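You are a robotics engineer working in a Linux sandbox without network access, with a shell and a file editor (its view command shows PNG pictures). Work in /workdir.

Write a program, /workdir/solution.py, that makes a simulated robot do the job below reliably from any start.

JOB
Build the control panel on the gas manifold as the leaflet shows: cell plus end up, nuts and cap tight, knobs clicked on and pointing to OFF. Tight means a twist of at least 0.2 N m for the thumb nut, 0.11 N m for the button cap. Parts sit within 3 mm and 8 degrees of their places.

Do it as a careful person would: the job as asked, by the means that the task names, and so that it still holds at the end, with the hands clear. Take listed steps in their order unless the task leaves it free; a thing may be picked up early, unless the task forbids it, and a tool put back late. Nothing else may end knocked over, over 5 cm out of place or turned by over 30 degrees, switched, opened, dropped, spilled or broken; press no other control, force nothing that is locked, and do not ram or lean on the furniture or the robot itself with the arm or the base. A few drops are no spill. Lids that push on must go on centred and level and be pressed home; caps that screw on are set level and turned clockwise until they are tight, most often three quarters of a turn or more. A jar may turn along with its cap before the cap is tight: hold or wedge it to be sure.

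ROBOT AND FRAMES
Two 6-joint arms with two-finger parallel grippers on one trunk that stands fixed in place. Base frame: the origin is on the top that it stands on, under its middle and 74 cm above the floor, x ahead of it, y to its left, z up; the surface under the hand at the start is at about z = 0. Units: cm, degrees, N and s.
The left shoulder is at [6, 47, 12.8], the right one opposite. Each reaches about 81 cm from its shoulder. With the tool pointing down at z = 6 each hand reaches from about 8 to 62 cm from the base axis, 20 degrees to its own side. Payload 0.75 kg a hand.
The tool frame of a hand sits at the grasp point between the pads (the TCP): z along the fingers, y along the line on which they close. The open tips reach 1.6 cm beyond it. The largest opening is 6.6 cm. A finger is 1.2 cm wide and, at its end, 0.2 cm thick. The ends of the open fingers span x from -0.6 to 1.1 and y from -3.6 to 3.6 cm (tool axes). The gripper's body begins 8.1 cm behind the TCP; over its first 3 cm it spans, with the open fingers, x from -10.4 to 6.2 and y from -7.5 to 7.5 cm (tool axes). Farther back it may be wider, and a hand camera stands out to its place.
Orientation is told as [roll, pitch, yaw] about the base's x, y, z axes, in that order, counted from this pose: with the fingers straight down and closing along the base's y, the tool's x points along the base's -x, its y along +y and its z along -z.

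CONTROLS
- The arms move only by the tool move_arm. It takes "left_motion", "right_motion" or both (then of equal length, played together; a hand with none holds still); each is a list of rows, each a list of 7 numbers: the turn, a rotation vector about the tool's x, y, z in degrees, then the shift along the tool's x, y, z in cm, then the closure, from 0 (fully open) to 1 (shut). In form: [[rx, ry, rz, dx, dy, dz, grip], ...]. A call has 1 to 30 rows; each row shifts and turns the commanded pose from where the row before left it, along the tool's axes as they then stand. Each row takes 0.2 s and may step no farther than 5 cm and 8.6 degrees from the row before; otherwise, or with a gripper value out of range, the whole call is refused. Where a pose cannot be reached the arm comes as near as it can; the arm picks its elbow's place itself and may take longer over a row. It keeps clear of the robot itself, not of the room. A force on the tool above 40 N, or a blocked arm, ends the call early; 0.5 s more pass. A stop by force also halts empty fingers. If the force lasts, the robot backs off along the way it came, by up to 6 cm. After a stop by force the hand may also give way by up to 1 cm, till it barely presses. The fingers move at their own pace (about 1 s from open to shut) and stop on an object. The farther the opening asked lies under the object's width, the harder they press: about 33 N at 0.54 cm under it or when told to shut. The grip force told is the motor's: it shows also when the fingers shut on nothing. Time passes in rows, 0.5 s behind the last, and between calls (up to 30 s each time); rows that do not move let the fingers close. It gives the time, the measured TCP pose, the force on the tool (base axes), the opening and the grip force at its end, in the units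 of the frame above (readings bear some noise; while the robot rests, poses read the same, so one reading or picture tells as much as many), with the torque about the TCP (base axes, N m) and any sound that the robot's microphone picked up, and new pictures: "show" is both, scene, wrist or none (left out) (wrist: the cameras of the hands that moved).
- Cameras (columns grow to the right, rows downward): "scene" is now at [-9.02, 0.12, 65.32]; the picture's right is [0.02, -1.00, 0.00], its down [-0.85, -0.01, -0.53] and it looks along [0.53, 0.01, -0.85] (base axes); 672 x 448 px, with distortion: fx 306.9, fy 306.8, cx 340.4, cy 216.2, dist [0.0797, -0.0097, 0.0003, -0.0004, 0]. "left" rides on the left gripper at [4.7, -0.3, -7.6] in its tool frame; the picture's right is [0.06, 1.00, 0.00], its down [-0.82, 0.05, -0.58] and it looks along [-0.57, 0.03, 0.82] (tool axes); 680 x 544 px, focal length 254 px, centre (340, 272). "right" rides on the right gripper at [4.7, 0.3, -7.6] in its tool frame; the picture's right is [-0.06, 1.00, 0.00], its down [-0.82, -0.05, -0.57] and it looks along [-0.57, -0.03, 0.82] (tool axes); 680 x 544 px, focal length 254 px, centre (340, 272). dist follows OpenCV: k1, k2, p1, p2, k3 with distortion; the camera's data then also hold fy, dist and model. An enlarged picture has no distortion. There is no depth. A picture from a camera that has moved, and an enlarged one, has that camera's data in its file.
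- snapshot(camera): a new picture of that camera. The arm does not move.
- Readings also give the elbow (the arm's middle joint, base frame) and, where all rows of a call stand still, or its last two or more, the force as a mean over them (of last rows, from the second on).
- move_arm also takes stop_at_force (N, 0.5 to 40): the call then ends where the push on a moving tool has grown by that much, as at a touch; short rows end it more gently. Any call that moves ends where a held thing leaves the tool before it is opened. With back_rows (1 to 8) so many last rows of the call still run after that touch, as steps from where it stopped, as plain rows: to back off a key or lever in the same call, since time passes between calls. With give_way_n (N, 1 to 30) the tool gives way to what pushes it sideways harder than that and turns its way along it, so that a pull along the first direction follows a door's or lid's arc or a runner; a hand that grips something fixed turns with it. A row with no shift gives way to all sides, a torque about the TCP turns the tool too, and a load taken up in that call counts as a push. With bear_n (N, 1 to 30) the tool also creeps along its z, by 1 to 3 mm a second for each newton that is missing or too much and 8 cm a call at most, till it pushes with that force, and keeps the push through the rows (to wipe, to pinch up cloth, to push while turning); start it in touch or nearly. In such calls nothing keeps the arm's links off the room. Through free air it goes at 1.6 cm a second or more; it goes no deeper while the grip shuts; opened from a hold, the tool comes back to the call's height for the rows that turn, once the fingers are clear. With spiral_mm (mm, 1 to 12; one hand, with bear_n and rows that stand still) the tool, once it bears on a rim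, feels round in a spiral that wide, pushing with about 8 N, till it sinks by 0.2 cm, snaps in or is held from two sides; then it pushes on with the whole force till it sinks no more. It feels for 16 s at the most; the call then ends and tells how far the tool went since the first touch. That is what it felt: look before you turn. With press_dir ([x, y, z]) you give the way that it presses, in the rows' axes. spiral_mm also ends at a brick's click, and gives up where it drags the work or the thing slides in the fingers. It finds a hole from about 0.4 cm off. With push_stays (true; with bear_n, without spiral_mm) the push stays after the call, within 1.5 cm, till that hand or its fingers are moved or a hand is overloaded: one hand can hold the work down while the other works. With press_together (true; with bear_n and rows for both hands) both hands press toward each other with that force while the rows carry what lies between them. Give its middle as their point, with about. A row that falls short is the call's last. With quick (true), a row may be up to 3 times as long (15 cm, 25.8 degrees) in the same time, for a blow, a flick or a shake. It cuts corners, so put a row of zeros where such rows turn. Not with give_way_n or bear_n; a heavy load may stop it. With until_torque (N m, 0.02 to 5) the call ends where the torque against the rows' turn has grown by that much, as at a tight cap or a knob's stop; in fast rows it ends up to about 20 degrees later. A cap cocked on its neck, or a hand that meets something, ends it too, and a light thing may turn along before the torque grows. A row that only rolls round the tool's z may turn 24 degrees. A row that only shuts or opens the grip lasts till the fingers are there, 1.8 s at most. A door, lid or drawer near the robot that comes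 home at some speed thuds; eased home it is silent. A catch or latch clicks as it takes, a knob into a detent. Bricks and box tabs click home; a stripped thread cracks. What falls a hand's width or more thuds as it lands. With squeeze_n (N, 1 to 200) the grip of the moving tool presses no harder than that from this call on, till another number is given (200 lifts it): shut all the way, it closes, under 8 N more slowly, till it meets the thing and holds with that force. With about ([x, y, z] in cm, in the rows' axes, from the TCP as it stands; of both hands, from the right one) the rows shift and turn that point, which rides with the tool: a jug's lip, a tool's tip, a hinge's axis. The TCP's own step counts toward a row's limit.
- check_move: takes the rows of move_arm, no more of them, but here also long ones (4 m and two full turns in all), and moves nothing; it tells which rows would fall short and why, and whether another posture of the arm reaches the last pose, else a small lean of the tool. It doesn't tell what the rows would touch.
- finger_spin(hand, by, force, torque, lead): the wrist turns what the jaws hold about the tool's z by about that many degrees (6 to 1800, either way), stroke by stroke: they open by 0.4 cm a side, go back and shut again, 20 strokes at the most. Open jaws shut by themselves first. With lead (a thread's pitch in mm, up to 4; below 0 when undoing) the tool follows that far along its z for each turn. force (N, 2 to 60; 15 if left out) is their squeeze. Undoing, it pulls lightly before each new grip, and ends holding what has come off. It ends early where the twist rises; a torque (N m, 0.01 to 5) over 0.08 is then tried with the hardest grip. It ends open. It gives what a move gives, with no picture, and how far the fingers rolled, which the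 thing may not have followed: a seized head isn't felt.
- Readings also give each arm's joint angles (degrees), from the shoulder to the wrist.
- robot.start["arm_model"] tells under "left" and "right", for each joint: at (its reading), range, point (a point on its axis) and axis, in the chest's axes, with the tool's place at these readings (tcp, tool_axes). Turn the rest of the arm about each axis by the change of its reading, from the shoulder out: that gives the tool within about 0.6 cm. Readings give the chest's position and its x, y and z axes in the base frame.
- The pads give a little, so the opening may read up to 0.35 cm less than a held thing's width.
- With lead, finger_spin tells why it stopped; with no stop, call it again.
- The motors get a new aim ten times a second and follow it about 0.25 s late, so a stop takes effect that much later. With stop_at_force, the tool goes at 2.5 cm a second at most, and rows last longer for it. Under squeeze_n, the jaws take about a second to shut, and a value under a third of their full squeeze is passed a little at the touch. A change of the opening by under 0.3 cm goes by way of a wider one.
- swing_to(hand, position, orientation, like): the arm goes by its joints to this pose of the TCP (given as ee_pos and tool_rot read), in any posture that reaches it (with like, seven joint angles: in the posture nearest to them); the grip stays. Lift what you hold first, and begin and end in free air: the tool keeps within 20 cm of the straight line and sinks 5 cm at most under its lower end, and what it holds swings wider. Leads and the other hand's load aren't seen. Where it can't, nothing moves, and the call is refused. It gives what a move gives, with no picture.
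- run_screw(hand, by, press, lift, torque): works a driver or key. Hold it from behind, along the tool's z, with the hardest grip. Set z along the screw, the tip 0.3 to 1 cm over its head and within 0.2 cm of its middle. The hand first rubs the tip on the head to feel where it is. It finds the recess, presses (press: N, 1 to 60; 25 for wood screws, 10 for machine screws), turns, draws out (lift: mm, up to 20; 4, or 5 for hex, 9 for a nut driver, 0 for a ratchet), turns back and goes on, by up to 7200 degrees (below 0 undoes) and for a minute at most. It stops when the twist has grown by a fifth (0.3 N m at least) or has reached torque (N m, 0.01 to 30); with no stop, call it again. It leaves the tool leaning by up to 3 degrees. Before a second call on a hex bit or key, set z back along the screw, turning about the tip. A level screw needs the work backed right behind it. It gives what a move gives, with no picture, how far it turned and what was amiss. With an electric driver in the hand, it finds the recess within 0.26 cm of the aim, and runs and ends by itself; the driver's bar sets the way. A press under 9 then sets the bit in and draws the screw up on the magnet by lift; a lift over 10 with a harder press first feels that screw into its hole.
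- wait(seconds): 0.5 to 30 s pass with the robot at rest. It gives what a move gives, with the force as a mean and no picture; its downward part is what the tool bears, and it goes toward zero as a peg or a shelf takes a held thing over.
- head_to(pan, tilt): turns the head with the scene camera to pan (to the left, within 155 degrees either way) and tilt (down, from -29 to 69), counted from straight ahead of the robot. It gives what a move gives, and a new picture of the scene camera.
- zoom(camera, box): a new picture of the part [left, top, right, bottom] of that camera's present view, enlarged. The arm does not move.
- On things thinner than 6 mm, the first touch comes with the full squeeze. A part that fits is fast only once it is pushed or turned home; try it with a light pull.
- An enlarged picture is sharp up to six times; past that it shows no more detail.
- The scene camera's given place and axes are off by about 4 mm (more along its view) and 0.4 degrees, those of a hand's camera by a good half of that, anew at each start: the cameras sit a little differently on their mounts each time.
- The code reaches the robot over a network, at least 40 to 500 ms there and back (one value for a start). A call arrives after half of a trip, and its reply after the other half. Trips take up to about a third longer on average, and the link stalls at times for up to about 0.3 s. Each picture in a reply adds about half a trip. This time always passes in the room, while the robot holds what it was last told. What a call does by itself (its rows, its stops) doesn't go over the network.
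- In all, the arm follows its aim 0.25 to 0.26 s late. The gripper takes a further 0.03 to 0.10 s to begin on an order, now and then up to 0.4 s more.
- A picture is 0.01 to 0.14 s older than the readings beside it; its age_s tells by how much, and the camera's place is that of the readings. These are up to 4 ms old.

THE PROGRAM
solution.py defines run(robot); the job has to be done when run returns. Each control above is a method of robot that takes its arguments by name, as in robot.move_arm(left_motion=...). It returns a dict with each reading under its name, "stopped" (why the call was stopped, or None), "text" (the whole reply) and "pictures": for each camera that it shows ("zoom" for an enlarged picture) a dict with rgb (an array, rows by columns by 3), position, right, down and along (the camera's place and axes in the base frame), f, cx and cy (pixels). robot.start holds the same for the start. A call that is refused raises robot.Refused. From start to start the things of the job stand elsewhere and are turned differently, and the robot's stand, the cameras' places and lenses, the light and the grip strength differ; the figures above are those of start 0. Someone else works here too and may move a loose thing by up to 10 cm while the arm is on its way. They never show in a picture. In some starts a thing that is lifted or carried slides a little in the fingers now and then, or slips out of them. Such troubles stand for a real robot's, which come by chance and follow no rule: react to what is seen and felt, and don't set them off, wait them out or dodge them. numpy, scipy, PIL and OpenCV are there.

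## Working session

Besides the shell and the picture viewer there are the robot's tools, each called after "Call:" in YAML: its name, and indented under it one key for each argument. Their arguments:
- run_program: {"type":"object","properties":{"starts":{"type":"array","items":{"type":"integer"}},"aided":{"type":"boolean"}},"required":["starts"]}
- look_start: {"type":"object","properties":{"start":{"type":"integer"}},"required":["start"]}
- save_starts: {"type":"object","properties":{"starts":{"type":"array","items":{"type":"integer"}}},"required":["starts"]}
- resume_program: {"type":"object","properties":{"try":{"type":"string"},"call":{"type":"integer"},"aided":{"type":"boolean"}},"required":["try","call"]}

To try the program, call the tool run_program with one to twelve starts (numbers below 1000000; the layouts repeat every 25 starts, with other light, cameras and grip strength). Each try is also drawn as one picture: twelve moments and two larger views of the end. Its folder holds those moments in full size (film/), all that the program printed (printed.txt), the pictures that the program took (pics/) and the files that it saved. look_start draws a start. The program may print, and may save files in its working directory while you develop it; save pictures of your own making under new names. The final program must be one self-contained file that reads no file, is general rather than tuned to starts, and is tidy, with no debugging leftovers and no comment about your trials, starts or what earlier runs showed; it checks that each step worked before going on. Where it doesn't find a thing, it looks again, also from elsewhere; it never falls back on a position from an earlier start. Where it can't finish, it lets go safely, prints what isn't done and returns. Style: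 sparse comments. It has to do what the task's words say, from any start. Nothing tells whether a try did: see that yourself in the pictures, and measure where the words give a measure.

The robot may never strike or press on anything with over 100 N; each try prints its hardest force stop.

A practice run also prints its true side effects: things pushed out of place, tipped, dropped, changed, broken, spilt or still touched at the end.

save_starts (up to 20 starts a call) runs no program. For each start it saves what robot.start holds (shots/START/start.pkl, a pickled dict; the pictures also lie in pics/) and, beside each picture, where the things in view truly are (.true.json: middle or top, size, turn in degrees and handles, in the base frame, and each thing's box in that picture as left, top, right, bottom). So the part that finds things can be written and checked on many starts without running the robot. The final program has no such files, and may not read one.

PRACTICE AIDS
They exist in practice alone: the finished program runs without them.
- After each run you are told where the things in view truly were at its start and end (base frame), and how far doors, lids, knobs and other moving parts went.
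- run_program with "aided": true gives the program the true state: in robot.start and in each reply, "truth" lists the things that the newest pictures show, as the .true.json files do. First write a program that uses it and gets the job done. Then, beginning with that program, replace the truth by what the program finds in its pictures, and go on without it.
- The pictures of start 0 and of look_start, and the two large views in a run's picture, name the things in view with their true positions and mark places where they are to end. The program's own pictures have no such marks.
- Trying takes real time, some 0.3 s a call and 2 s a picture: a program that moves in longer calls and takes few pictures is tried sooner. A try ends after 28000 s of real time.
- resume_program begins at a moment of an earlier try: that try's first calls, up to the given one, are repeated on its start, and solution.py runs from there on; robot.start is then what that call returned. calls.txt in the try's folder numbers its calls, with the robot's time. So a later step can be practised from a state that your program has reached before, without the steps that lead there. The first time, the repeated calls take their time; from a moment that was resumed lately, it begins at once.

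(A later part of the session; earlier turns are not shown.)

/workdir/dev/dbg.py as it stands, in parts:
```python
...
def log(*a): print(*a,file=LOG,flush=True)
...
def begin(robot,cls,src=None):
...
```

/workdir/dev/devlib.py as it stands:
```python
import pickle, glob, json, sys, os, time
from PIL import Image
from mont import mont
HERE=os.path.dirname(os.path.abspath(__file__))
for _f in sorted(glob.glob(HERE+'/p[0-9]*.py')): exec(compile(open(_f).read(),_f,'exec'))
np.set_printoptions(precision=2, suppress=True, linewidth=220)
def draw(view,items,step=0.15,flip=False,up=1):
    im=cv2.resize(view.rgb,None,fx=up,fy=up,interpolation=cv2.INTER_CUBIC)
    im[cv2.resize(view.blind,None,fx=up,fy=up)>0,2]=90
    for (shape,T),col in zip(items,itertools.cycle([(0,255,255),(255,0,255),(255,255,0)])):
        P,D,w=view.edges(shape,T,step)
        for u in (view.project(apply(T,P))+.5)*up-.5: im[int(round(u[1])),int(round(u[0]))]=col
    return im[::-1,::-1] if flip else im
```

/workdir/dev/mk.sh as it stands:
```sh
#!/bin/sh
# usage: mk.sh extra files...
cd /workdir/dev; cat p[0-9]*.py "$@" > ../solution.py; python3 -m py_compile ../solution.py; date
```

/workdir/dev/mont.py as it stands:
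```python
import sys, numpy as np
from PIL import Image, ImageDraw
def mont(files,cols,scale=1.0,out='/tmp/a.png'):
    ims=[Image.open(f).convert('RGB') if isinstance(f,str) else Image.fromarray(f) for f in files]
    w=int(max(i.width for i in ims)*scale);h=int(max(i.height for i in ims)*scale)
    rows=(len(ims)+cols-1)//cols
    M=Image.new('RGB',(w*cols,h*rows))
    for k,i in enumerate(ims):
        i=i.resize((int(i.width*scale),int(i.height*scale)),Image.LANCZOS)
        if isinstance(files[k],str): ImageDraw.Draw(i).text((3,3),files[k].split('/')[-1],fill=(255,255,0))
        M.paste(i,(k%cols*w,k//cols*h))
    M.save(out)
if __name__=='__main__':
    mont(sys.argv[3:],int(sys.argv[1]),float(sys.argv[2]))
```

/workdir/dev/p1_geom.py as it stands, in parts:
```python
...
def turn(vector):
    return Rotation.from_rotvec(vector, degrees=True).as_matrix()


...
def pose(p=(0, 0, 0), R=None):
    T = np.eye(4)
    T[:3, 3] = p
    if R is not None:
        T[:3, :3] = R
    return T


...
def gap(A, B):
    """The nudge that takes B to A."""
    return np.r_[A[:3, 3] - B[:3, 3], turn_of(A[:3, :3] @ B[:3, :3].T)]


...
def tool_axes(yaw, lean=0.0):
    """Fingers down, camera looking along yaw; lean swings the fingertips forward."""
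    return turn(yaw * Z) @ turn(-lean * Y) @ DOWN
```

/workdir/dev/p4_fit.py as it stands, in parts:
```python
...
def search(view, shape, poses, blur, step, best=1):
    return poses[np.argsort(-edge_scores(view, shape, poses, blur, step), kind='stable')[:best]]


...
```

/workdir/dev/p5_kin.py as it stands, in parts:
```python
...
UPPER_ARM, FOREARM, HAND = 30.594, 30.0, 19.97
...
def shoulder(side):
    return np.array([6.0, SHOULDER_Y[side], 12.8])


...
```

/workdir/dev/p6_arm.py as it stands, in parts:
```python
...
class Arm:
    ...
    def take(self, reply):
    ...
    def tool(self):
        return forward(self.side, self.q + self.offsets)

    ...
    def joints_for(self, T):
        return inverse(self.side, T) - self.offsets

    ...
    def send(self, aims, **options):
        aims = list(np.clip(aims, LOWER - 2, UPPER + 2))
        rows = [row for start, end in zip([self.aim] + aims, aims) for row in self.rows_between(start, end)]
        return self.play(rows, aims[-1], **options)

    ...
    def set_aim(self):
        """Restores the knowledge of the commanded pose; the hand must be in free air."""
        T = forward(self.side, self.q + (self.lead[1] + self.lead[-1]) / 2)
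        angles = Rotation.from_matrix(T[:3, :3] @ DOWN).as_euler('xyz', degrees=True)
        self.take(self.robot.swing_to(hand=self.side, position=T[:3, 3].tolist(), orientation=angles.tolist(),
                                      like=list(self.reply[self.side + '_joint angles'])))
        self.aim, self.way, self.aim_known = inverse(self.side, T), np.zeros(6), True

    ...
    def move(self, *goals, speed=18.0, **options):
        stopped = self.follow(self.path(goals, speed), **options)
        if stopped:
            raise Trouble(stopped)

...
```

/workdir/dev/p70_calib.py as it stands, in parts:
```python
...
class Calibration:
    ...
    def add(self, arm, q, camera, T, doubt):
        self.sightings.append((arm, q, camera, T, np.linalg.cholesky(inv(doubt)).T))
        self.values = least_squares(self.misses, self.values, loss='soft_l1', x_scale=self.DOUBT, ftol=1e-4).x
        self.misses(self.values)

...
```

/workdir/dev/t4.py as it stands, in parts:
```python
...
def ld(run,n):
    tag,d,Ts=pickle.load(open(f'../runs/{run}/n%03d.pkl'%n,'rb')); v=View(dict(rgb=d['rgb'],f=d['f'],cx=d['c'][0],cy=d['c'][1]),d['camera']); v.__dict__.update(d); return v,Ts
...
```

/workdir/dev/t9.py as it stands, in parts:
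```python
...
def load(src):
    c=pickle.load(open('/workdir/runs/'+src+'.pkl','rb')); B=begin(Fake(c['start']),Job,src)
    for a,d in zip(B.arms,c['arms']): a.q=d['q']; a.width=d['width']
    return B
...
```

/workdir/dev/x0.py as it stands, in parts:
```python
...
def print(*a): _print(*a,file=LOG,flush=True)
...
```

```bash
cd /workdir/runs; ls 020_start11 | grep -v -E "^n[0-9]|^ck_"; sed -n '636,645p' 020_start11/calls.txt | cut -c1-600; cd ../dev; cat t4.py | head -30; cat p5_kin.py;  python mont.py 3 0.6 ../runs/020_start11/n126.jpg ../runs/020_start11/n127.jpg ../runs/020_start11/n109.jpg ../runs/020_start6/n160.jpg ../runs/020_start6/n161.jpg ../runs/020_start6/n177.jpg
```

```text
calls.txt
film
film.png
log.txt
pics
printed.txt
solution.py
636 1032.8 s zoom
637 1038.6 s move_arm
638 1038.8 s zoom
639 1039.1 s zoom
640 1042.2 s move_arm
641 1042.3 s zoom
642 1045.1 s move_arm
643 1046.5 s move_arm
644 1047.4 s move_arm
645 1049.1 s move_arm
from devlib import *
def ld(run,n):
    tag,d,Ts=pickle.load(open(f'../runs/{run}/n%03d.pkl'%n,'rb')); v=View(dict(rgb=d['rgb'],f=d['f'],cx=d['c'][0],cy=d['c'][1]),d['camera']); v.__dict__.update(d); return v,Ts
if __name__=='__main__':
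  ims=[]
  for n in(5,12,19,28,22,23):
    v,Ts=ld('012_start2',n); g=(255*(v.rgb/255.)**.6).astype(np.uint8)[::-1,::-1]; ims.append(g[60:500,120:560])
  mont(ims,3,1)
# ---------------------------------------------------------------- kinematics
# Joints: waist, shoulder, elbow, forearm roll, wrist pitch, wrist roll.

SHOULDER_Y = {'left': 47.0, 'right': -47.0}
UPPER_ARM, FOREARM, HAND = 30.594, 30.0, 19.97
JOINT_AXES = (Z, Y, Y, Z, Y, Z)
LINKS = (0, UPPER_ARM, 0, FOREARM, 0, HAND)
LOWER = np.array([-170, -80, 7, -100, 14, -168])
UPPER = np.array([170, 79, 160, 100, 123, 168])


def shoulder(side):
    return np.array([6.0, SHOULDER_Y[side], 12.8])


def joint_frames(side, q):
    """The frame after each joint, then the tool's."""
    frames, T = [], pose(shoulder(side))
    for axis, c, s, length in zip(JOINT_AXES, np.cos(np.radians(q)), np.sin(np.radians(q)), LINKS):
        R = [[c, -s, 0], [s, c, 0], [0, 0, 1]] if axis[2] else [[c, 0, s], [0, 1, 0], [-s, 0, c]]
        frames.append(T @ pose(R=R))
        T = frames[-1] @ pose(length * Z)
    return frames + [T]


def forward(side, q):
    return joint_frames(side, q)[-1]


def inverse(side, T):
    """Joint angles, elbow up, for one pose or many; the elbow reads zero where a pose is out of reach."""
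    w = T[..., :3, 3] - HAND * T[..., :3, 2] - shoulder(side)
    d = norm(w, axis=-1)
    bend = np.pi - np.arccos(np.clip((UPPER_ARM ** 2 + FOREARM ** 2 - d * d) / (2 * UPPER_ARM * FOREARM), -1, 1))
    lift = np.arccos(w[..., 2] / d) - np.arctan2(FOREARM * np.sin(bend), UPPER_ARM + FOREARM * np.cos(bend))
    waist = np.arctan2(w[..., 1], w[..., 0])
    cw, sw, cp, sp = np.cos(waist), np.sin(waist), np.cos(lift + bend), np.sin(lift + bend)
    rows = [cw * cp, sw * cp, -sp, -sw, cw, 0 * d, cw * sp, sw * sp, cp]
    W = np.stack(rows, -1).reshape(T[..., :3, :3].shape) @ T[..., :3, :3]
    angles = [waist, lift, bend, np.arctan2(W[..., 1, 2], W[..., 0, 2]),
              np.arccos(np.clip(W[..., 2, 2], -1, 1)), np.arctan2(W[..., 2, 1], -W[..., 2, 0])]
    return np.degrees(np.stack(angles, -1))


def jacobian(side, q):
    """The tool's shift (cm) and turn (radians) for a radian at each joint."""
    frames = joint_frames(side, q)
    axes = np.array([F[:3, :3] @ a for F, a in zip(frames, JOINT_AXES)])
    arms = frames[-1][:3, 3] - np.array([F[:3, 3] for F in frames[:-1]])
    return np.c_[np.cross(axes, arms), axes].T


def read_pose(reply, side):
    R = Rotation.from_euler('xyz', reply[side + '_tool_rot'], degrees=True).as_matrix() @ DOWN
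    return pose(reply[side + '_ee_pos'], R)
```

View /tmp/a.png

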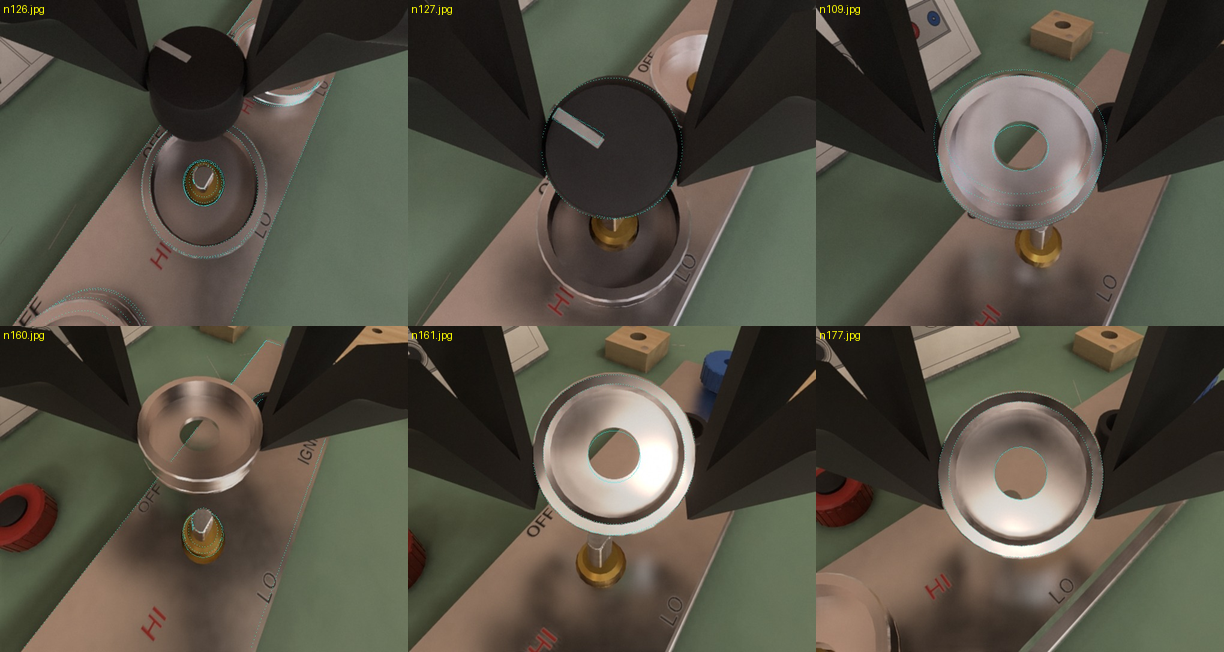

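```bash
cd /workdir/dev; cat > t12.py <<'EOF'
from t4 import *
import re,glob
for run in sorted(glob.glob('../runs/020_start*')):
    run=run.split('/')[-1]; L=open(f'../runs/{run}/log.txt').read().split('\n'); side=None
    for i,l in enumerate(L):
        if 'PLAN' in l: side='left' if ' left ' in l else 'right'; kind=l.split('PLAN')[1].split()[0]
        m=re.search(r'#(\d+) site',l)
        if m and 'hand' in L[i+1] and '#' in L[i+1] and kind in('dial','knob'):
            n=int(m.group(1)); v0,Ts=ld(run,n); vh,Th=ld(run,n-1); v1,T1=ld(run,n+1)
            seen=Ts[0]; a=v0.tool@Th[0]; b=v1.tool@Th[0]
            print(run[4:],n,side[0],kind,'before',(a[:3,3]-seen[:3,3]).round(1),'after',(b[:3,3]-seen[:3,3]).round(2),'tilt',round(gap(T1[0],Th[0])[4]),'dq',(v1.q-v0.q).round(1),'q',v1.q.round())
EOF
python t12.py | grep " l " | cut -c1-190
```

```text
start0 122 l dial before [ 2.3 -1.8  3.1] after [0.05 0.26 0.73] tilt 0 dq [ -0.7  -7.8  18.6   0.7 -10.4  -1. ] q [-49.  49.  49.  -1.  80.  -5.]
start0 146 l dial before [ 1.5 -3.1  2.9] after [0.37 0.06 0.73] tilt 1 dq [ 1.7 -5.1 12.9 -0.2 -7.2  2.3] q [-44.  40.  66.  -1.  74.  31.]
start0 155 l dial before [0.7 3.4 1.8] after [ 0.67 -0.19  2.38] tilt 0 dq [ -2.4   5.5 -11.2   0.1   3.   -1.7] q [ -52.   58.   31.   -6.   83. -125.]
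start0 164 l knob before [ 2.2 -2.5  2.1] after [ 0.68 -0.27  1.65] tilt 0 dq [ 0.6 -8.6 16.7 -0.5 -8.   1.2] q [-50.  50.  43.  -0.  85.  11.]
start0 172 l knob before [ 1.1 -2.   3.7] after [-0.19 -0.06  1.71] tilt 0 dq [-0.2 -5.6 13.2  1.5 -9.3 -0.7] q [-46.  35.  69.   1.  72.  15.]
start0 180 l knob before [ 1.3 -0.9  3.8] after [-0.03 -0.15  1.66] tilt 0 dq [ -0.6  -7.2  17.7  -0.1 -10.1  -0.5] q [-55.  57.  32.   1.  83.  -8.]
start0 187 l knob before [ 0.4 -1.5  2.9] after [0.23 0.15 1.73] tilt 0 dq [ 0.8 -7.7 17.  -0.6 -9.1  2.4] q [-56.  58.  31.  -6.  68.  20.]
start10 96 l dial before [ 2.1 -2.2  2.6] after [-0.03  0.19  0.51] tilt 1 dq [ 0.3 -5.8 14.1 -0.2 -8.2  0.6] q [-44.  40.  67.   0.  75.  -0.]
start10 105 l dial before [ 2.4 -2.2  2.9] after [-0.01  0.15  0.79] tilt 0 dq [ -0.4  -9.4  21.4   0.2 -11.4  -0.3] q [-50.  51.  48.   1.  83.  -6.]
start10 114 l dial before [0.7 3.  2.3] after [0.19 0.04 1.66] tilt 0 dq [ -2.4   6.5 -10.9   0.3   3.7  -3.7] q [ -52.   61.   27.   -5.   88. -129.]
start10 123 l knob before [ 1.2 -2.5  2.8] after [ 0.03 -0.06  1.96] tilt 2 dq [ 0.9 -7.1 14.6 -0.6 -6.3  0.7] q [-50.  51.  41.   1.  89.  20.]
start10 131 l knob before [ 1.9 -2.   3.7] after [-0.11 -0.08  1.96] tilt 2 dq [ 0.  -4.7 11.3 -0.1 -5.6 -0.4] q [-44.  39.  63.  -0.  80.  -1.]
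start10 138 l knob before [-2.4  1.   4.3] after [-0.2  -0.12  1.69] tilt 0 dq [ 1.5  7.1 -8.1 -0.8  1.1  2.8] q [-56.  57.  31.   6.  85. 138.]
start11 81 l dial before [ 2.5 -1.7  3.2] after [0.26 0.35 1.58] tilt 0 dq [-0.4 -6.5 14.1 -0.2 -8.4 -0.9] q [-51.  39.  66.   2.  81.  -3.]
start11 90 l dial before [ 2.6 -1.8  2.8] after [ 0.03 -0.1   1.16] tilt 0 dq [ -0.9  -7.9  17.3  -0.7 -10.1  -0.5] q [-56.  46.  54.   1.  80.  -8.]
start11 99 l dial before [ 1.7 -2.5  3.1] after [-0.07  0.09  1.39] tilt 0 dq [ 1.  -4.7 10.5 -0.5 -6.2  2.5] q [-45.  25.  88.   2.  66.  19.]
start11 108 l dial before [ 2.2 -2.3  2.5] after [ 1.03 -0.3   3.05] tilt -2 dq [  0.1 -13.3  24.1  -0.1 -13.9   0.5] q [-59.  52.  41.   2.  76.   4.]
start11 126 l knob before [ 1.9 -2.3  1.6] after [ 0.25 -0.36  1.59] tilt -24 dq [ 0.1 -7.6 13.4 -0.6 -6.5  0.2] q [-56.  45.  51.   2.  82.   7.]
start2 73 l dial before [ 2.4 -2.3  2.7] after [ 0.07 -0.1   1.49] tilt 1 dq [-0.9 -5.4 11.   0.6 -6.  -0.8] q [-51.  32.  80.   5.  85.  -7.]
start2 82 l dial before [ 1.4 -2.7  3. ] after [0.27 0.21 1.17] tilt 0 dq [-0.  -5.9 13.6  1.3 -7.5  0.6] q [-61.  41.  63.   6.  78.  -1.]
start2 91 l dial before [ 1.7 -2.2  3.4] after [0.09 0.1  0.47] tilt 1 dq [ -0.4  -9.7  24.   -0.1 -12.5   0.3] q [-65.  57.  37.   5.  88.  -4.]
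start2 100 l dial before [ 2.4 -1.7  2.8] after [-0.1  -0.08  1.23] tilt 0 dq [-1.2 -4.4 10.  -0.5 -6.  -1. ] q [-57.  31.  81.   5.  70. -12.]
start2 109 l knob before [2.8 0.5 2.3] after [ 0.25 -0.14  1.76] tilt 0 dq [-3.4 -1.5  3.2 -0.  -1.1 -3.2] q [-51.  21.  89.   5.  73. -65.]
start2 117 l knob before [ 0.5 -2.4  3.6] after [-0.27  0.    1.31] tilt 0 dq [ 0.6 -6.8 16.6 -0.7 -9.4  1.5] q [-65.  49.  48.   3.  78.  10.]
start2 124 l knob before [-1.5 -1.9  3.7] after [-0.02  0.07  1.65] tilt 1 dq [ 2.9 -1.5  6.4 -0.5 -4.9  5. ] q [-62.  40.  61.   7.  81.  72.]
start2 135 l knob before [ 2.2 -0.7  3.5] after [-0.2   0.05  1.7 ] tilt 0 dq [-2.  -2.9  7.9  0.1 -5.  -1.5] q [-56.  30.  77.   3.  77. -40.]
start3 89 l dial before [ 1.9 -2.4  2.7] after [ 0.08 -0.34  1.14] tilt 0 dq [-0.5 -6.8 15.  -0.4 -8.6  1.1] q [-60.  47.  54.  -4.  80.  -0.]
start3 98 l dial before [ 2.1 -1.6  2.9] after [0.21 0.3  1.04] tilt 0 dq [-0.6 -4.3 10.7 -0.2 -6.8 -1.8] q [-56.  34.  75.  -4.  71.   4.]
start3 107 l dial before [ 1.1 -2.8  2.9] after [ 0.48 -0.34  2.16] tilt -22 dq [  0.9 -12.2  24.5  -1.  -13.4   1.2] q [-63.  54.  39.  -5.  78.  13.]
start3 116 l dial before [ 1.6 -2.4  2.6] after [-0.16 -0.    0.18] tilt 2 dq [ -0.4  -9.8  23.   -0.3 -12.3  -0.7] q [-64.  55.  42.  -3.  77.  -3.]
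start3 125 l dial before [0.9 3.  3. ] after [0.03 0.03 0.76] tilt -1 dq [ -2.6   9.8 -14.6   2.5   5.6  -3.8] q [ -61.   64.   26.  -19.   74. -133.]
start3 134 l knob before [ 0.9 -2.4  2.4] after [ 0.17 -0.    1.62] tilt 0 dq [ 0.6 -5.4 11.  -0.1 -5.   0.8] q [-61.  45.  53.  -3.  82.  14.]
start3 142 l knob before [ 1.5 -2.2  3.8] after [0.05 0.17 2.1 ] tilt 0 dq [ 0.1 -5.2 11.4  0.  -6.8 -0.1] q [-55.  31.  74.  -6.  74.   4.]
start3 149 l knob before [ 2.4 -0.9  3.7] after [0.03 0.01 1.55] tilt 0 dq [ -1.4  -9.9  22.9  -0.9 -12.4  -1. ] q [-65.  57.  32.   1.  87. -35.]
start3 157 l knob before [0.8 2.3 3.8] after [ 0.4  -0.03  1.34] tilt 0 dq [ -1.9  10.1 -14.7   1.8   5.8  -3.7] q [ -61.   65.   19.  -18.   80. -135.]
start5 81 l dial before [ 2.5 -2.6  2.7] after [ 0.13 -0.36  0.72] tilt 0 dq [ -0.8 -10.8  23.8  -0.2 -12.8   1.1] q [-57.  52.  44.  -2.  82.   3.]
start5 90 l dial before [ 2.4 -2.6  2.5] after [ 0.54 -0.6   2.09] tilt -12 dq [-0.2 -7.  12.6 -0.3 -7.1  0.5] q [-52.  39.  65.  -3.  73.   9.]
start5 99 l dial before [ 1.3 -0.3  2.9] after [ 1.05 -0.11  1.81] tilt 1 dq [ -0.   -6.9  15.4  -0.3 -10.4  -0.5] q [-59.  61.  26.  -3.  82.   1.]
start5 111 l dial before [1.  3.7 1.2] after [0.06 0.11 1.43] tilt 1 dq [ -2.6   5.9 -11.    0.6   1.9  -3.2] q [ -56.   62.   30.  -26.   66. -124.]
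start5 120 l knob before [-0.8 -2.7  1.7] after [-1.23 -1.08  1.17] tilt -12 dq [ 0.7 -4.6  9.4 -0.6 -4.3  1.9] q [-58.  52.  41.  -4.  87.  50.]
start5 125 l knob before [-1.8 -0.1  1.5] after [-0.14 -0.05  1.64] tilt 0 dq [  1.5   6.9 -13.9   0.8   6.1   2. ] q [-61.  73.   1.   8. 117.  46.]
start5 136 l knob before [ 2.2 -1.3  3.8] after [ 0.   -0.03  1.88] tilt 0 dq [-1.2 -4.8 11.7  0.1 -7.2 -0.7] q [-52.  38.  63.  -4.  78. -20.]
start5 143 l knob before [-0.1 -0.2  4. ] after [-0.26  0.03  1.69] tilt 0 dq [ 0.7 -2.   8.3 -2.  -5.6  2.6] q [-59.  61.  23.  -6.  87.  16.]
start5 150 l knob before [0.5 0.3 3.4] after [0.1  0.1  1.25] tilt 0 dq [-0.5 -0.   4.1  0.2 -3.3 -0.1] q [-64.  64.  21.   1.  72.  -5.]
start6 142 l dial before [ 1.8 -2.5  2.8] after [0.24 0.16 0.76] tilt 1 dq [ 0.1 -7.3 17.1  0.3 -9.6 -0.3] q [-57.  47.  54.   4.  79.   6.]
start6 151 l dial before [ 2.5 -2.   2.9] after [-0.12 -0.05  1.25] tilt 0 dq [-0.4 -4.5 10.3 -0.3 -5.6 -0.9] q [-46.  26.  87.   3.  66.   2.]
start6 160 l dial before [ 1.8 -2.5  2.4] after [ 0.18 -0.83  2.48] tilt -30 dq [ -0.2 -12.3  23.1  -1.  -13.6  -0.3] q [-61.  53.  41.   3.  75.   2.]
start6 167 l dial before [ 2.1 -2.2  2.7] after [-0.36  0.16  0.61] tilt 3 dq [-0.5 -4.5 11.6  0.  -5.9  0.2] q [-53.  35.  74.   4.  71.  -4.]
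start6 176 l dial before [ 2.3 -1.9  2.8] after [-0.26 -0.21  2.12] tilt -35 dq [ -1.3 -12.   23.7  -0.1 -13.   -1.4] q [-62.  52.  42.   5.  75. -14.]
start7 82 l dial before [ 2.4 -2.2  2.8] after [ 0.16 -0.1   1.32] tilt 0 dq [-0.1 -6.1 13.2  0.2 -7.5 -1.5] q [-43.  38.  67.  -4.  75.   1.]
start7 91 l dial before [ 2.  -2.4  3. ] after [0.13 0.11 0.43] tilt 0 dq [  0.2  -8.9  21.5   0.2 -11.9  -0.3] q [-48.  51.  47.  -4.  84.  11.]
start7 100 l dial before [ 1.9 -1.4  4.4] after [ 0.13 -0.07  0.42] tilt 0 dq [ -0.6  -9.5  25.8  -0.  -13.9  -0.5] q [-53.  59.  32.  -2.  83.  -8.]
start8 83 l dial before [ 2.1 -2.   3.4] after [-0.09  0.14  0.25] tilt 6 dq [ -0.5  -7.5  19.7   0.5 -11.4  -1.7] q [-49.  49.  50.  -4.  81.  -6.]
start8 109 l dial before [ 1.8 -2.4  3.1] after [-0.45 -0.22  0.7 ] tilt 0 dq [ 0.2 -5.  13.1 -0.6 -7.7  1.3] q [-44.  38.  69.  -4.  72.  15.]
start8 118 l dial before [ 1.4 -1.4  3. ] after [-0.16  0.11  0.56] tilt 0 dq [ -0.1  -8.4  20.6  -1.1 -11.5   1.8] q [-53.  57.  36.  -5.  79.   6.]
start8 127 l knob before [ 2.4 -0.3  2.2] after [0.11 0.21 1.28] tilt 1 dq [-1.6 -3.8  8.3  0.4 -4.3 -1.5] q [-43.  39.  64.  -5.  78. -29.]
start8 135 l knob before [-2.2 -1.3  4. ] after [-0.38 -0.2   1.73] tilt 0 dq [ 1.8  1.7  1.4  1.  -2.4 -1.3] q [-50.  46.  50.  -1.  82.  94.]
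start8 142 l knob before [-1.  -1.8  3.5] after [-0.31 -0.02  1.46] tilt 0 dq [ 1.4 -4.9 13.3  0.4 -7.3  4.2] q [-52.  59.  28.  -8.  88.  53.]
start8 149 l knob before [-1.8  1.6  3.3] after [-0.1   0.04  1.58] tilt 1 dq [ 1.   6.7 -9.  -1.   1.4  2.5] q [-61.  60.  28.   8.  73. 147.]
start9 137 l dial before [ 2.2 -2.4  3.1] after [0.27 0.08 1.21] tilt 0 dq [  0.2  -9.6  21.1   0.  -11.6   0.7] q [-51.  50.  47.   2.  82.   8.]
start9 146 l dial before [ 2.2 -2.3  3. ] after [0.21 0.08 1.23] tilt 0 dq [ 0.3 -6.  13.7  0.1 -8.1  0.7] q [-46.  39.  66.   3.  74.  12.]
start9 155 l dial before [ 2.5 -1.5  3.1] after [ 0.25 -0.08  2.22] tilt 0 dq [ -0.9 -16.4  33.1   0.1 -17.4  -1.7] q [-55.  56.  35.   2.  79.   3.]
```

```bash
cd /workdir/dev; cat > t13.py <<'EOF'
import pickle,glob,numpy as np
np.set_printoptions(precision=2,suppress=True,linewidth=200)
for s in range(12):
  for side in (0,1):
    rows=set()
    for f in glob.glob(f'../runs/020_start{s}/ck_*.pkl'):
        a=pickle.load(open(f,'rb'))['arms'][side]
        if not a['aim_known']: continue
        q=a['q']; r=30.6*np.sin(np.radians(q[1]))+30*np.sin(np.radians(q[1]+q[2]))
        rows.add((int(a['way'][1]),round(r),round((a['aim']-q)[1],1),round(a['lead'][-1][1],1)))
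    print(s,side,' '.join(f'{r}:{l}' for w,r,l,_ in sorted(rows) if w<0),' || ',' '.join(f'{r}:{l}' for w,r,l,_ in sorted(rows) if w>0))
EOF
python t13.py
```

```text
0 0 20:-1.2 20:-0.8 20:0.1 20:0.5 21:-0.9 21:1.3 46:-1.6 47:-0.9 48:-2.4 48:-1.8 49:-3.1 49:-2.0 49:-1.8 49:-1.7 49:-1.6 49:-1.6 52:-0.7 53:-2.2 56:-4.9 56:-2.7  ||  49:-0.4 49:-0.0 55:-0.5 55:0.4 56:-0.4
0 1 20:-0.5 20:-0.4 20:-0.3 20:-0.1 20:0.2 20:0.3 20:0.6 21:-1.3 21:-1.1 21:-0.5 21:-0.5 21:-0.3 44:-1.0 44:-0.8 48:-2.6 53:-2.4 53:-0.3 55:-2.4 55:-2.2 55:-1.4  ||  20:1.4 22:0.3
1 0 20:-1.3 21:-1.0 41:-2.5 46:-2.6 46:-0.9 54:-2.8 54:-2.4 55:-2.2  ||  21:-1.1 21:1.1
1 1 21:-1.2 21:-0.7 38:-1.0 38:-1.0 38:-0.9 39:-1.2 39:-1.1 39:-1.0 44:-1.2 46:-0.9 53:-2.4 56:-1.5  ||  21:1.3
2 0 21:-1.1 21:-1.1 21:-0.8 34:-1.2 35:-2.0 38:-1.3 41:-1.0 41:-0.9 41:-0.9 41:-0.8 41:-0.8 41:-0.6 41:-0.6 44:-1.7 44:-1.6 44:-1.3 50:-2.0 51:-2.6 53:-1.8 53:-1.0 55:-2.3 55:-2.0  ||  
2 1 21:-1.3 21:-1.0 21:-0.9 21:-0.7 21:-0.6 21:-0.5 21:-0.4 21:-0.4 21:-0.2 21:-0.1 41:-1.2 49:-1.4 54:-1.7  ||  21:0.3 57:-0.7
3 0 20:-1.0 21:-1.0 21:-0.9 21:-0.4 41:-1.3 44:-0.8 45:-2.0 45:-1.2 45:-1.1 45:-1.0 46:-1.4 49:-1.1 52:-2.0 53:-1.5 54:-2.6 54:-2.3  ||  45:-1.0 45:-0.8 45:-0.7 45:-0.7 45:-0.5 57:-0.3
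3 1 21:-1.1 21:-1.0 21:-0.8 21:-0.8 21:-0.7 21:-0.7 21:-0.6 21:-0.5 21:-0.4 34:-1.0 44:-1.2 48:-1.2 49:-1.7 49:-1.5 50:-2.7 55:-2.6  ||  21:0.1 21:0.5 37:0.7
4 0 21:-1.6 21:-1.2 21:-1.1 48:-2.5 48:-0.9 49:-1.1 50:-1.2 51:-1.2 52:-1.4 53:-1.5 54:-2.2 54:-1.2 55:-3.1 56:-1.4  ||  21:0.8 49:-1.8 49:-1.4 49:-1.4 49:-1.3 49:-1.3 49:-0.8 49:-0.5 50:-1.2 55:0.1
4 1 20:-1.2 20:-1.2 20:-1.1 20:-1.0 20:-1.0 20:-0.8 20:-0.7 20:-0.4 21:-1.3 21:-1.2 44:-1.4 45:-0.4 53:-2.8 53:-0.8 56:-1.4 56:-1.3  ||  22:-0.2 59:-0.0
5 0 21:-1.4 21:-1.0 21:-0.4 22:-1.2 48:-2.7 48:-0.7 50:-2.2 53:-1.4 53:-1.0 53:-1.0  ||  56:-1.5 56:1.0 57:-0.8 57:1.2
5 1 21:-1.2 21:-0.8 32:-1.6 34:-1.1 37:-1.3 46:-2.4 47:-2.4 53:-1.4 55:-2.3 57:-2.4  ||  21:0.3
6 0 20:-0.1 21:-1.2 21:-1.2 21:-1.2 21:-1.0 21:0.6 38:-1.3 40:-0.8 41:-1.3 42:-1.0 42:-0.9 43:-1.5 43:-1.3 43:-1.3 43:-1.1 43:-1.1 43:-1.0 45:-2.5 45:-1.4 46:-1.3 47:-2.3 48:-1.7 51:-2.2 51:-1.2 54:-1.1  ||  21:0.8 43:0.6 57:0.9
6 1 21:-1.3 21:-1.1 21:-0.8 21:-0.6 21:-0.5 21:-0.5 21:-0.4 24:-1.2 44:-1.3 48:-2.8 48:-1.6 54:-2.9 56:-2.2  ||  21:0.0 21:0.1 47:-0.4 58:-0.4
7 0 20:-1.3 20:0.2 21:-1.6 21:-1.3 21:-1.3 21:-1.1 21:0.2 22:-1.4 38:0.2 41:-1.1 48:-2.8 48:-2.6 48:-2.1 49:-1.2 50:-1.4 51:-1.5 53:-2.1 53:-1.8 55:-2.8 55:-1.5  ||  21:-1.0 21:1.0 21:1.1 22:-1.5 48:0.5 49:-1.9 49:-1.4 49:-1.2 49:-1.0 49:-0.9 49:-0.1 49:-0.0 58:-1.9
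7 1 20:-0.3 20:-0.2 20:-0.2 20:-0.1 20:-0.1 20:-0.0 20:0.1 21:-1.4 21:-1.3 21:-1.2 21:-0.2 21:-0.2 45:-1.3 49:-0.9 52:-1.4 53:-1.1 54:-1.6 54:-1.6 54:-1.1 55:-1.2 56:-1.3  ||  21:0.1 21:1.1
8 0 20:-0.4 20:1.1 21:-1.5 21:-1.4 21:-0.1 44:-1.3 47:-2.1 47:-1.3 47:-1.2 50:-1.5 52:-2.6 52:-1.5  ||  49:-2.1 49:-2.0 49:-1.9 49:-1.7 49:-1.5 49:-1.5 49:-0.9 49:-0.6 53:0.7 55:0.2 55:0.6
8 1 20:-0.5 20:-0.4 20:-0.2 20:-0.1 20:-0.1 20:0.1 21:-1.3 21:-1.3 21:-1.1 21:-0.9 21:-0.8 21:-0.6 21:0.1 33:-1.7 38:-1.1 43:-1.3 52:-2.6 53:-2.1 54:-2.2 55:-1.6  ||  21:-0.1 21:0.7 22:-0.2 32:0.4
9 0 19:1.5 20:-1.0 20:0.6 20:1.3 21:-1.2 21:0.8 21:1.4 40:-2.3 46:-1.8 47:-0.9 48:-2.5 48:-1.6 48:-0.3 49:-2.2 49:-1.6 52:-1.1 53:-2.4 56:-1.3  ||  20:2.6 39:-1.8
9 1 20:-0.8 20:0.1 21:-2.4 21:-1.7 21:-1.4 21:-1.2 21:-1.1 45:-1.6 50:-1.1 52:-1.6 53:-1.4 54:-1.8 55:-2.1 56:-1.9 59:-1.8  ||  20:1.1 22:-0.7 39:0.8 42:0.8
10 0 20:0.4 21:-1.3 21:-0.9 21:-0.4 45:-1.5 48:-2.4 48:-2.4 48:-1.0 52:-1.5 53:-2.6 53:-1.4 55:-2.1  ||  21:0.2 21:0.2 50:-1.6 50:-1.3 50:-1.3 50:-1.2 50:-1.2 50:-1.1 50:-0.9 55:1.1 56:0.1
10 1 21:-1.4 21:-1.3 21:-1.3 21:-1.2 21:-1.2 21:-1.1 21:-1.1 21:-1.0 21:-1.0 44:-1.3 48:-1.3 52:-1.7 53:-2.8 53:-2.1 53:-1.7 54:-1.7  ||  21:0.5 21:0.5 58:0.8
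11 0 20:-0.0 21:-1.1 21:-0.8 21:-0.5 21:-0.4 41:-1.9 41:-1.4 41:-0.9 46:-2.2 47:-1.6 49:-1.9 51:-1.1 52:-2.1 53:-2.3 55:-2.3  ||  21:1.5 45:0.5
11 1 20:-0.9 20:-0.0 21:-1.8 21:-1.5 44:-1.4 44:-1.0 46:-1.5 48:-1.2 54:-1.8 54:-1.4 54:-1.3  ||  21:-0.3 21:0.8
```

```bash
cd /workdir/dev; cat > e8.py <<'EOF'
def run(robot):
    B=begin(robot,Job)
    out=[]
    for arm,s in zip(B.arms,(1,-1)):
        arm.set_aim()
        arm.move(pose((27,47*s,26),tool_axes(0)))
        for r,z,lean in ((22,22,0),(34,20,0),(44,18,0),(50,17,10),(57,16,25),(50,14,10),(40,10,0)):
            w=shoulder(arm.side)+(r,0,0); R=tool_axes(0,lean)
            if (R[0,2]<0): R=tool_axes(0,-lean)
            w[2]=z+HAND*-R[2,2]
            T=pose(w+HAND*R[:,2],R)
            if s<0 and r>45: T=pose(shoulder('right'))@pose(R=turn(22*Z))@pose(-shoulder('right'))@T
            arm.move(T); q0=arm.joints_for(T)
            for sign in (-1,1,-1):
                d=np.array([4,sign*0+4,-4*0+4,4,4,4.])*sign*(1 if sign<0 else 0.3)
                a0=arm.aim.copy(); goal=q0+d
                arm.send([a0+(goal-a0)*t for t in (.2,.45,.7,.9,1,1)])
                l1=arm.aim-arm.q
                arm.take(robot.wait(seconds=1))
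                rr=30.6*np.sin(np.radians(arm.q[1]))+30*np.sin(np.radians(arm.q[1]+arm.q[2]))
                log(arm.side,sign,round(rr),round(30*np.sin(np.radians(arm.q[1]+arm.q[2]))),l1,(arm.aim-arm.q-l1)[1:3].round(2))
            arm.way[:]=-1
        arm.move(pose((27,47*s,26),tool_axes(0)))
EOF
./mk.sh dbg.py e8.py
```

```text
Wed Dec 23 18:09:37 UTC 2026
```

Call:
run_program:
  starts: [3,6,11]

```text
start 3: the program crashed; ended at 54 s after 31 calls; force stops 2, the hardest at 55 N; side effects: none; picture: runs/021_start3/film.png
truly, at the start (base frame, cm): panel fascia middle [16.7, -7.2, 0.9], turned -89.0 degrees; gas valve middle [7.1, -26.0, 2.6], turned 1.0 degrees; dial ring middle [40.0, 39.4, 0.6], turned 93.0 degrees; gas valve middle [49.6, -44.8, 2.6], turned -11.0 degrees; dial ring middle [26.4, 34.1, 0.6], turned 13.0 degrees; gas valve middle [34.1, -11.8, 2.6], turned 156.0 degrees; dial ring middle [45.5, 17.6, 0.6], turned -80.0 degrees; gas valve middle [29.7, -47.8, 2.6], turned 113.0 degrees; dial ring middle [12.5, 27.4, 0.6], turned 58.0 degrees; igniter cell middle [38.4, -9.0, 2.5], turned -6.0 degrees; valve knob middle [11.9, 19.8, 1.3], turned -45.0 degrees; valve knob middle [17.1, 37.4, 1.3], turned 161.0 degrees; valve knob middle [39.3, 31.0, 1.3], turned -169.0 degrees; valve knob middle [54.3, 26.5, 1.3], turned -3.0 degrees; thumb nut middle [38.6, -4.0, 0.9], turned 12.0 degrees; thumb nut middle [39.6, -16.0, 0.9], turned -115.0 degrees
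truly, at the end (base frame, cm): panel fascia middle [16.7, -7.2, 0.9], turned -89.0 degrees; gas valve middle [7.1, -26.0, 2.6], turned 1.0 degrees; dial ring middle [40.0, 39.4, 0.6], turned 93.0 degrees; gas valve middle [49.6, -44.8, 2.6], turned -11.0 degrees; dial ring middle [26.4, 34.1, 0.6], turned 13.0 degrees; gas valve middle [34.1, -11.8, 2.6], turned 156.0 degrees; dial ring middle [45.5, 17.6, 0.6], turned -80.0 degrees; gas valve middle [29.7, -47.8, 2.6], turned 113.0 degrees; dial ring middle [12.5, 27.4, 0.6], turned 58.0 degrees; igniter cell middle [38.4, -9.0, 2.5], turned -6.0 degrees; valve knob middle [11.9, 19.8, 1.3], turned -45.0 degrees; valve knob middle [17.1, 37.4, 1.3], turned 161.0 degrees; valve knob middle [39.3, 31.0, 1.3], turned -169.0 degrees; valve knob middle [54.3, 26.5, 1.3], turned -3.0 degrees; thumb nut middle [38.6, -4.0, 0.9], turned 12.0 degrees; thumb nut middle [39.6, -16.0, 0.9], turned -115.0 degrees
Traceback (most recent call last):
  File "solution.py", line 2009, in run
    arm.move(T); q0=arm.joints_for(T)
    ~~~~~~~~^^^
  File "solution.py", line 851, in move
    raise Trouble(stopped)
<run_path>.Trouble: stopped in row 2 (left hand): the force on the tool passed its limit at 55 N (the readings are from after the stop); the commanded pose is now the measured one

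start 6: the program crashed; ended at 57 s after 31 calls; force stops 1, the hardest at 105 N; side effects: none; picture: runs/021_start6/film.png
truly, at the start (base frame, cm): panel fascia middle [25.8, 2.8, 0.9], turned -89.0 degrees; gas valve middle [6.4, -28.9, 2.6], turned 117.0 degrees; dial ring middle [13.1, 31.5, 0.6], turned 99.0 degrees; gas valve middle [43.6, -5.4, 2.6], turned 66.0 degrees; dial ring middle [42.5, 27.2, 0.6], turned -116.0 degrees; gas valve middle [35.9, -39.3, 2.6], turned -117.0 degrees; dial ring middle [44.5, 10.3, 0.6], turned 114.0 degrees; gas valve middle [24.5, -35.5, 1.9], turned -15.0 degrees; dial ring middle [30.8, 31.1, 0.6], turned 51.0 degrees; igniter cell middle [12.2, -6.8, 2.5], turned -146.0 degrees; valve knob middle [45.3, 35.8, 1.3], turned -109.0 degrees; valve knob middle [47.1, 49.0, 1.3], turned 105.0 degrees; valve knob middle [14.6, 22.8, 1.3], turned 126.0 degrees; valve knob middle [54.3, 39.5, 1.3], turned -111.0 degrees; thumb nut middle [51.4, -27.1, 0.9], turned 113.0 degrees; thumb nut middle [37.7, -21.3, 0.9], turned 33.0 degrees
truly, at the end (base frame, cm): panel fascia middle [25.8, 2.8, 0.9], turned -89.0 degrees; gas valve middle [6.4, -28.9, 2.6], turned 117.0 degrees; dial ring middle [13.1, 31.5, 0.6], turned 99.0 degrees; gas valve middle [43.6, -5.4, 2.6], turned 66.0 degrees; dial ring middle [42.5, 27.2, 0.6], turned -116.0 degrees; gas valve middle [35.9, -39.3, 2.6], turned -117.0 degrees; dial ring middle [44.5, 10.3, 0.6], turned 114.0 degrees; gas valve middle [24.5, -35.5, 1.9], turned -15.0 degrees; dial ring middle [30.8, 31.1, 0.6], turned 51.0 degrees; igniter cell middle [12.2, -6.8, 2.5], turned -146.0 degrees; valve knob middle [45.3, 35.8, 1.3], turned -109.0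 degrees; valve knob middle [47.1, 49.0, 1.3], turned 105.0 degrees; valve knob middle [14.6, 22.8, 1.3], turned 126.0 degrees; valve knob middle [54.3, 39.5, 1.3], turned -111.0 degrees; thumb nut middle [51.4, -27.1, 0.9], turned 113.0 degrees; thumb nut middle [37.7, -21.3, 0.9], turned 33.0 degrees
Traceback (most recent call last):
  File "solution.py", line 2009, in run
    arm.move(T); q0=arm.joints_for(T)
    ~~~~~~~~^^^
  File "solution.py", line 851, in move
    raise Trouble(stopped)
<run_path>.Trouble: stopped in row 5 (left hand): the force on the tool passed its limit at 105 N (the readings are from after the stop); the commanded pose is now the measured one

start 11: the program crashed; ended at 55 s after 31 calls; force stops 1, the hardest at 95 N; side effects: none; picture: runs/021_start11/film.png
truly, at the start (base frame, cm): panel fascia middle [22.6, 5.5, 0.9], turned -86.0 degrees; gas valve middle [11.6, -2.2, 2.6], turned -135.0 degrees; dial ring middle [36.4, 30.9, 0.6], turned 168.0 degrees; gas valve middle [9.4, -10.6, 2.6], turned -15.0 degrees; dial ring middle [31.3, 38.8, 0.6], turned 25.0 degrees; gas valve middle [45.2, -36.7, 2.6], turned -151.0 degrees; dial ring middle [44.8, 36.9, 0.6], turned -154.0 degrees; gas valve middle [43.0, -11.2, 2.6], turned 106.0 degrees; dial ring middle [10.5, 32.5, 0.6], turned 59.0 degrees; igniter cell middle [7.3, -29.1, 2.5], turned -86.0 degrees; valve knob middle [18.0, 34.1, 1.3], turned 162.0 degrees; valve knob middle [57.7, 37.6, 1.3], turned 6.0 degrees; valve knob middle [43.2, 19.7, 1.3], turned 114.0 degrees; valve knob middle [25.8, 46.2, 1.3], turned -11.0 degrees; thumb nut middle [40.4, -18.0, 0.9], turned 47.0 degrees; thumb nut middle [33.0, -39.3, 0.9], turned -96.0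 degrees
truly, at the end (base frame, cm): panel fascia middle [22.6, 5.5, 0.9], turned -86.0 degrees; gas valve middle [11.6, -2.2, 2.6], turned -135.0 degrees; dial ring middle [36.4, 30.9, 0.6], turned 168.0 degrees; gas valve middle [9.4, -10.6, 2.6], turned -15.0 degrees; dial ring middle [31.3, 38.8, 0.6], turned 25.0 degrees; gas valve middle [45.2, -36.7, 2.6], turned -151.0 degrees; dial ring middle [44.8, 36.9, 0.6], turned -154.0 degrees; gas valve middle [43.0, -11.2, 2.6], turned 106.0 degrees; dial ring middle [10.5, 32.5, 0.6], turned 59.0 degrees; igniter cell middle [7.3, -29.1, 2.5], turned -86.0 degrees; valve knob middle [18.0, 34.1, 1.3], turned 162.0 degrees; valve knob middle [57.7, 37.6, 1.3], turned 6.0 degrees; valve knob middle [43.2, 19.7, 1.3], turned 114.0 degrees; valve knob middle [25.8, 46.2, 1.3], turned -11.0 degrees; thumb nut middle [40.4, -18.0, 0.9], turned 47.0 degrees; thumb nut middle [33.0, -39.3, 0.9], turned -96.0 degrees
Traceback (most recent call last):
  File "solution.py", line 2009, in run
    arm.move(T); q0=arm.joints_for(T)
    ~~~~~~~~^^^
  File "solution.py", line 851, in move
    raise Trouble(stopped)
<run_path>.Trouble: stopped in row 5 (left hand): the force on the tool passed its limit at 95 N (the readings are from after the stop); the commanded pose is now the measured one
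```

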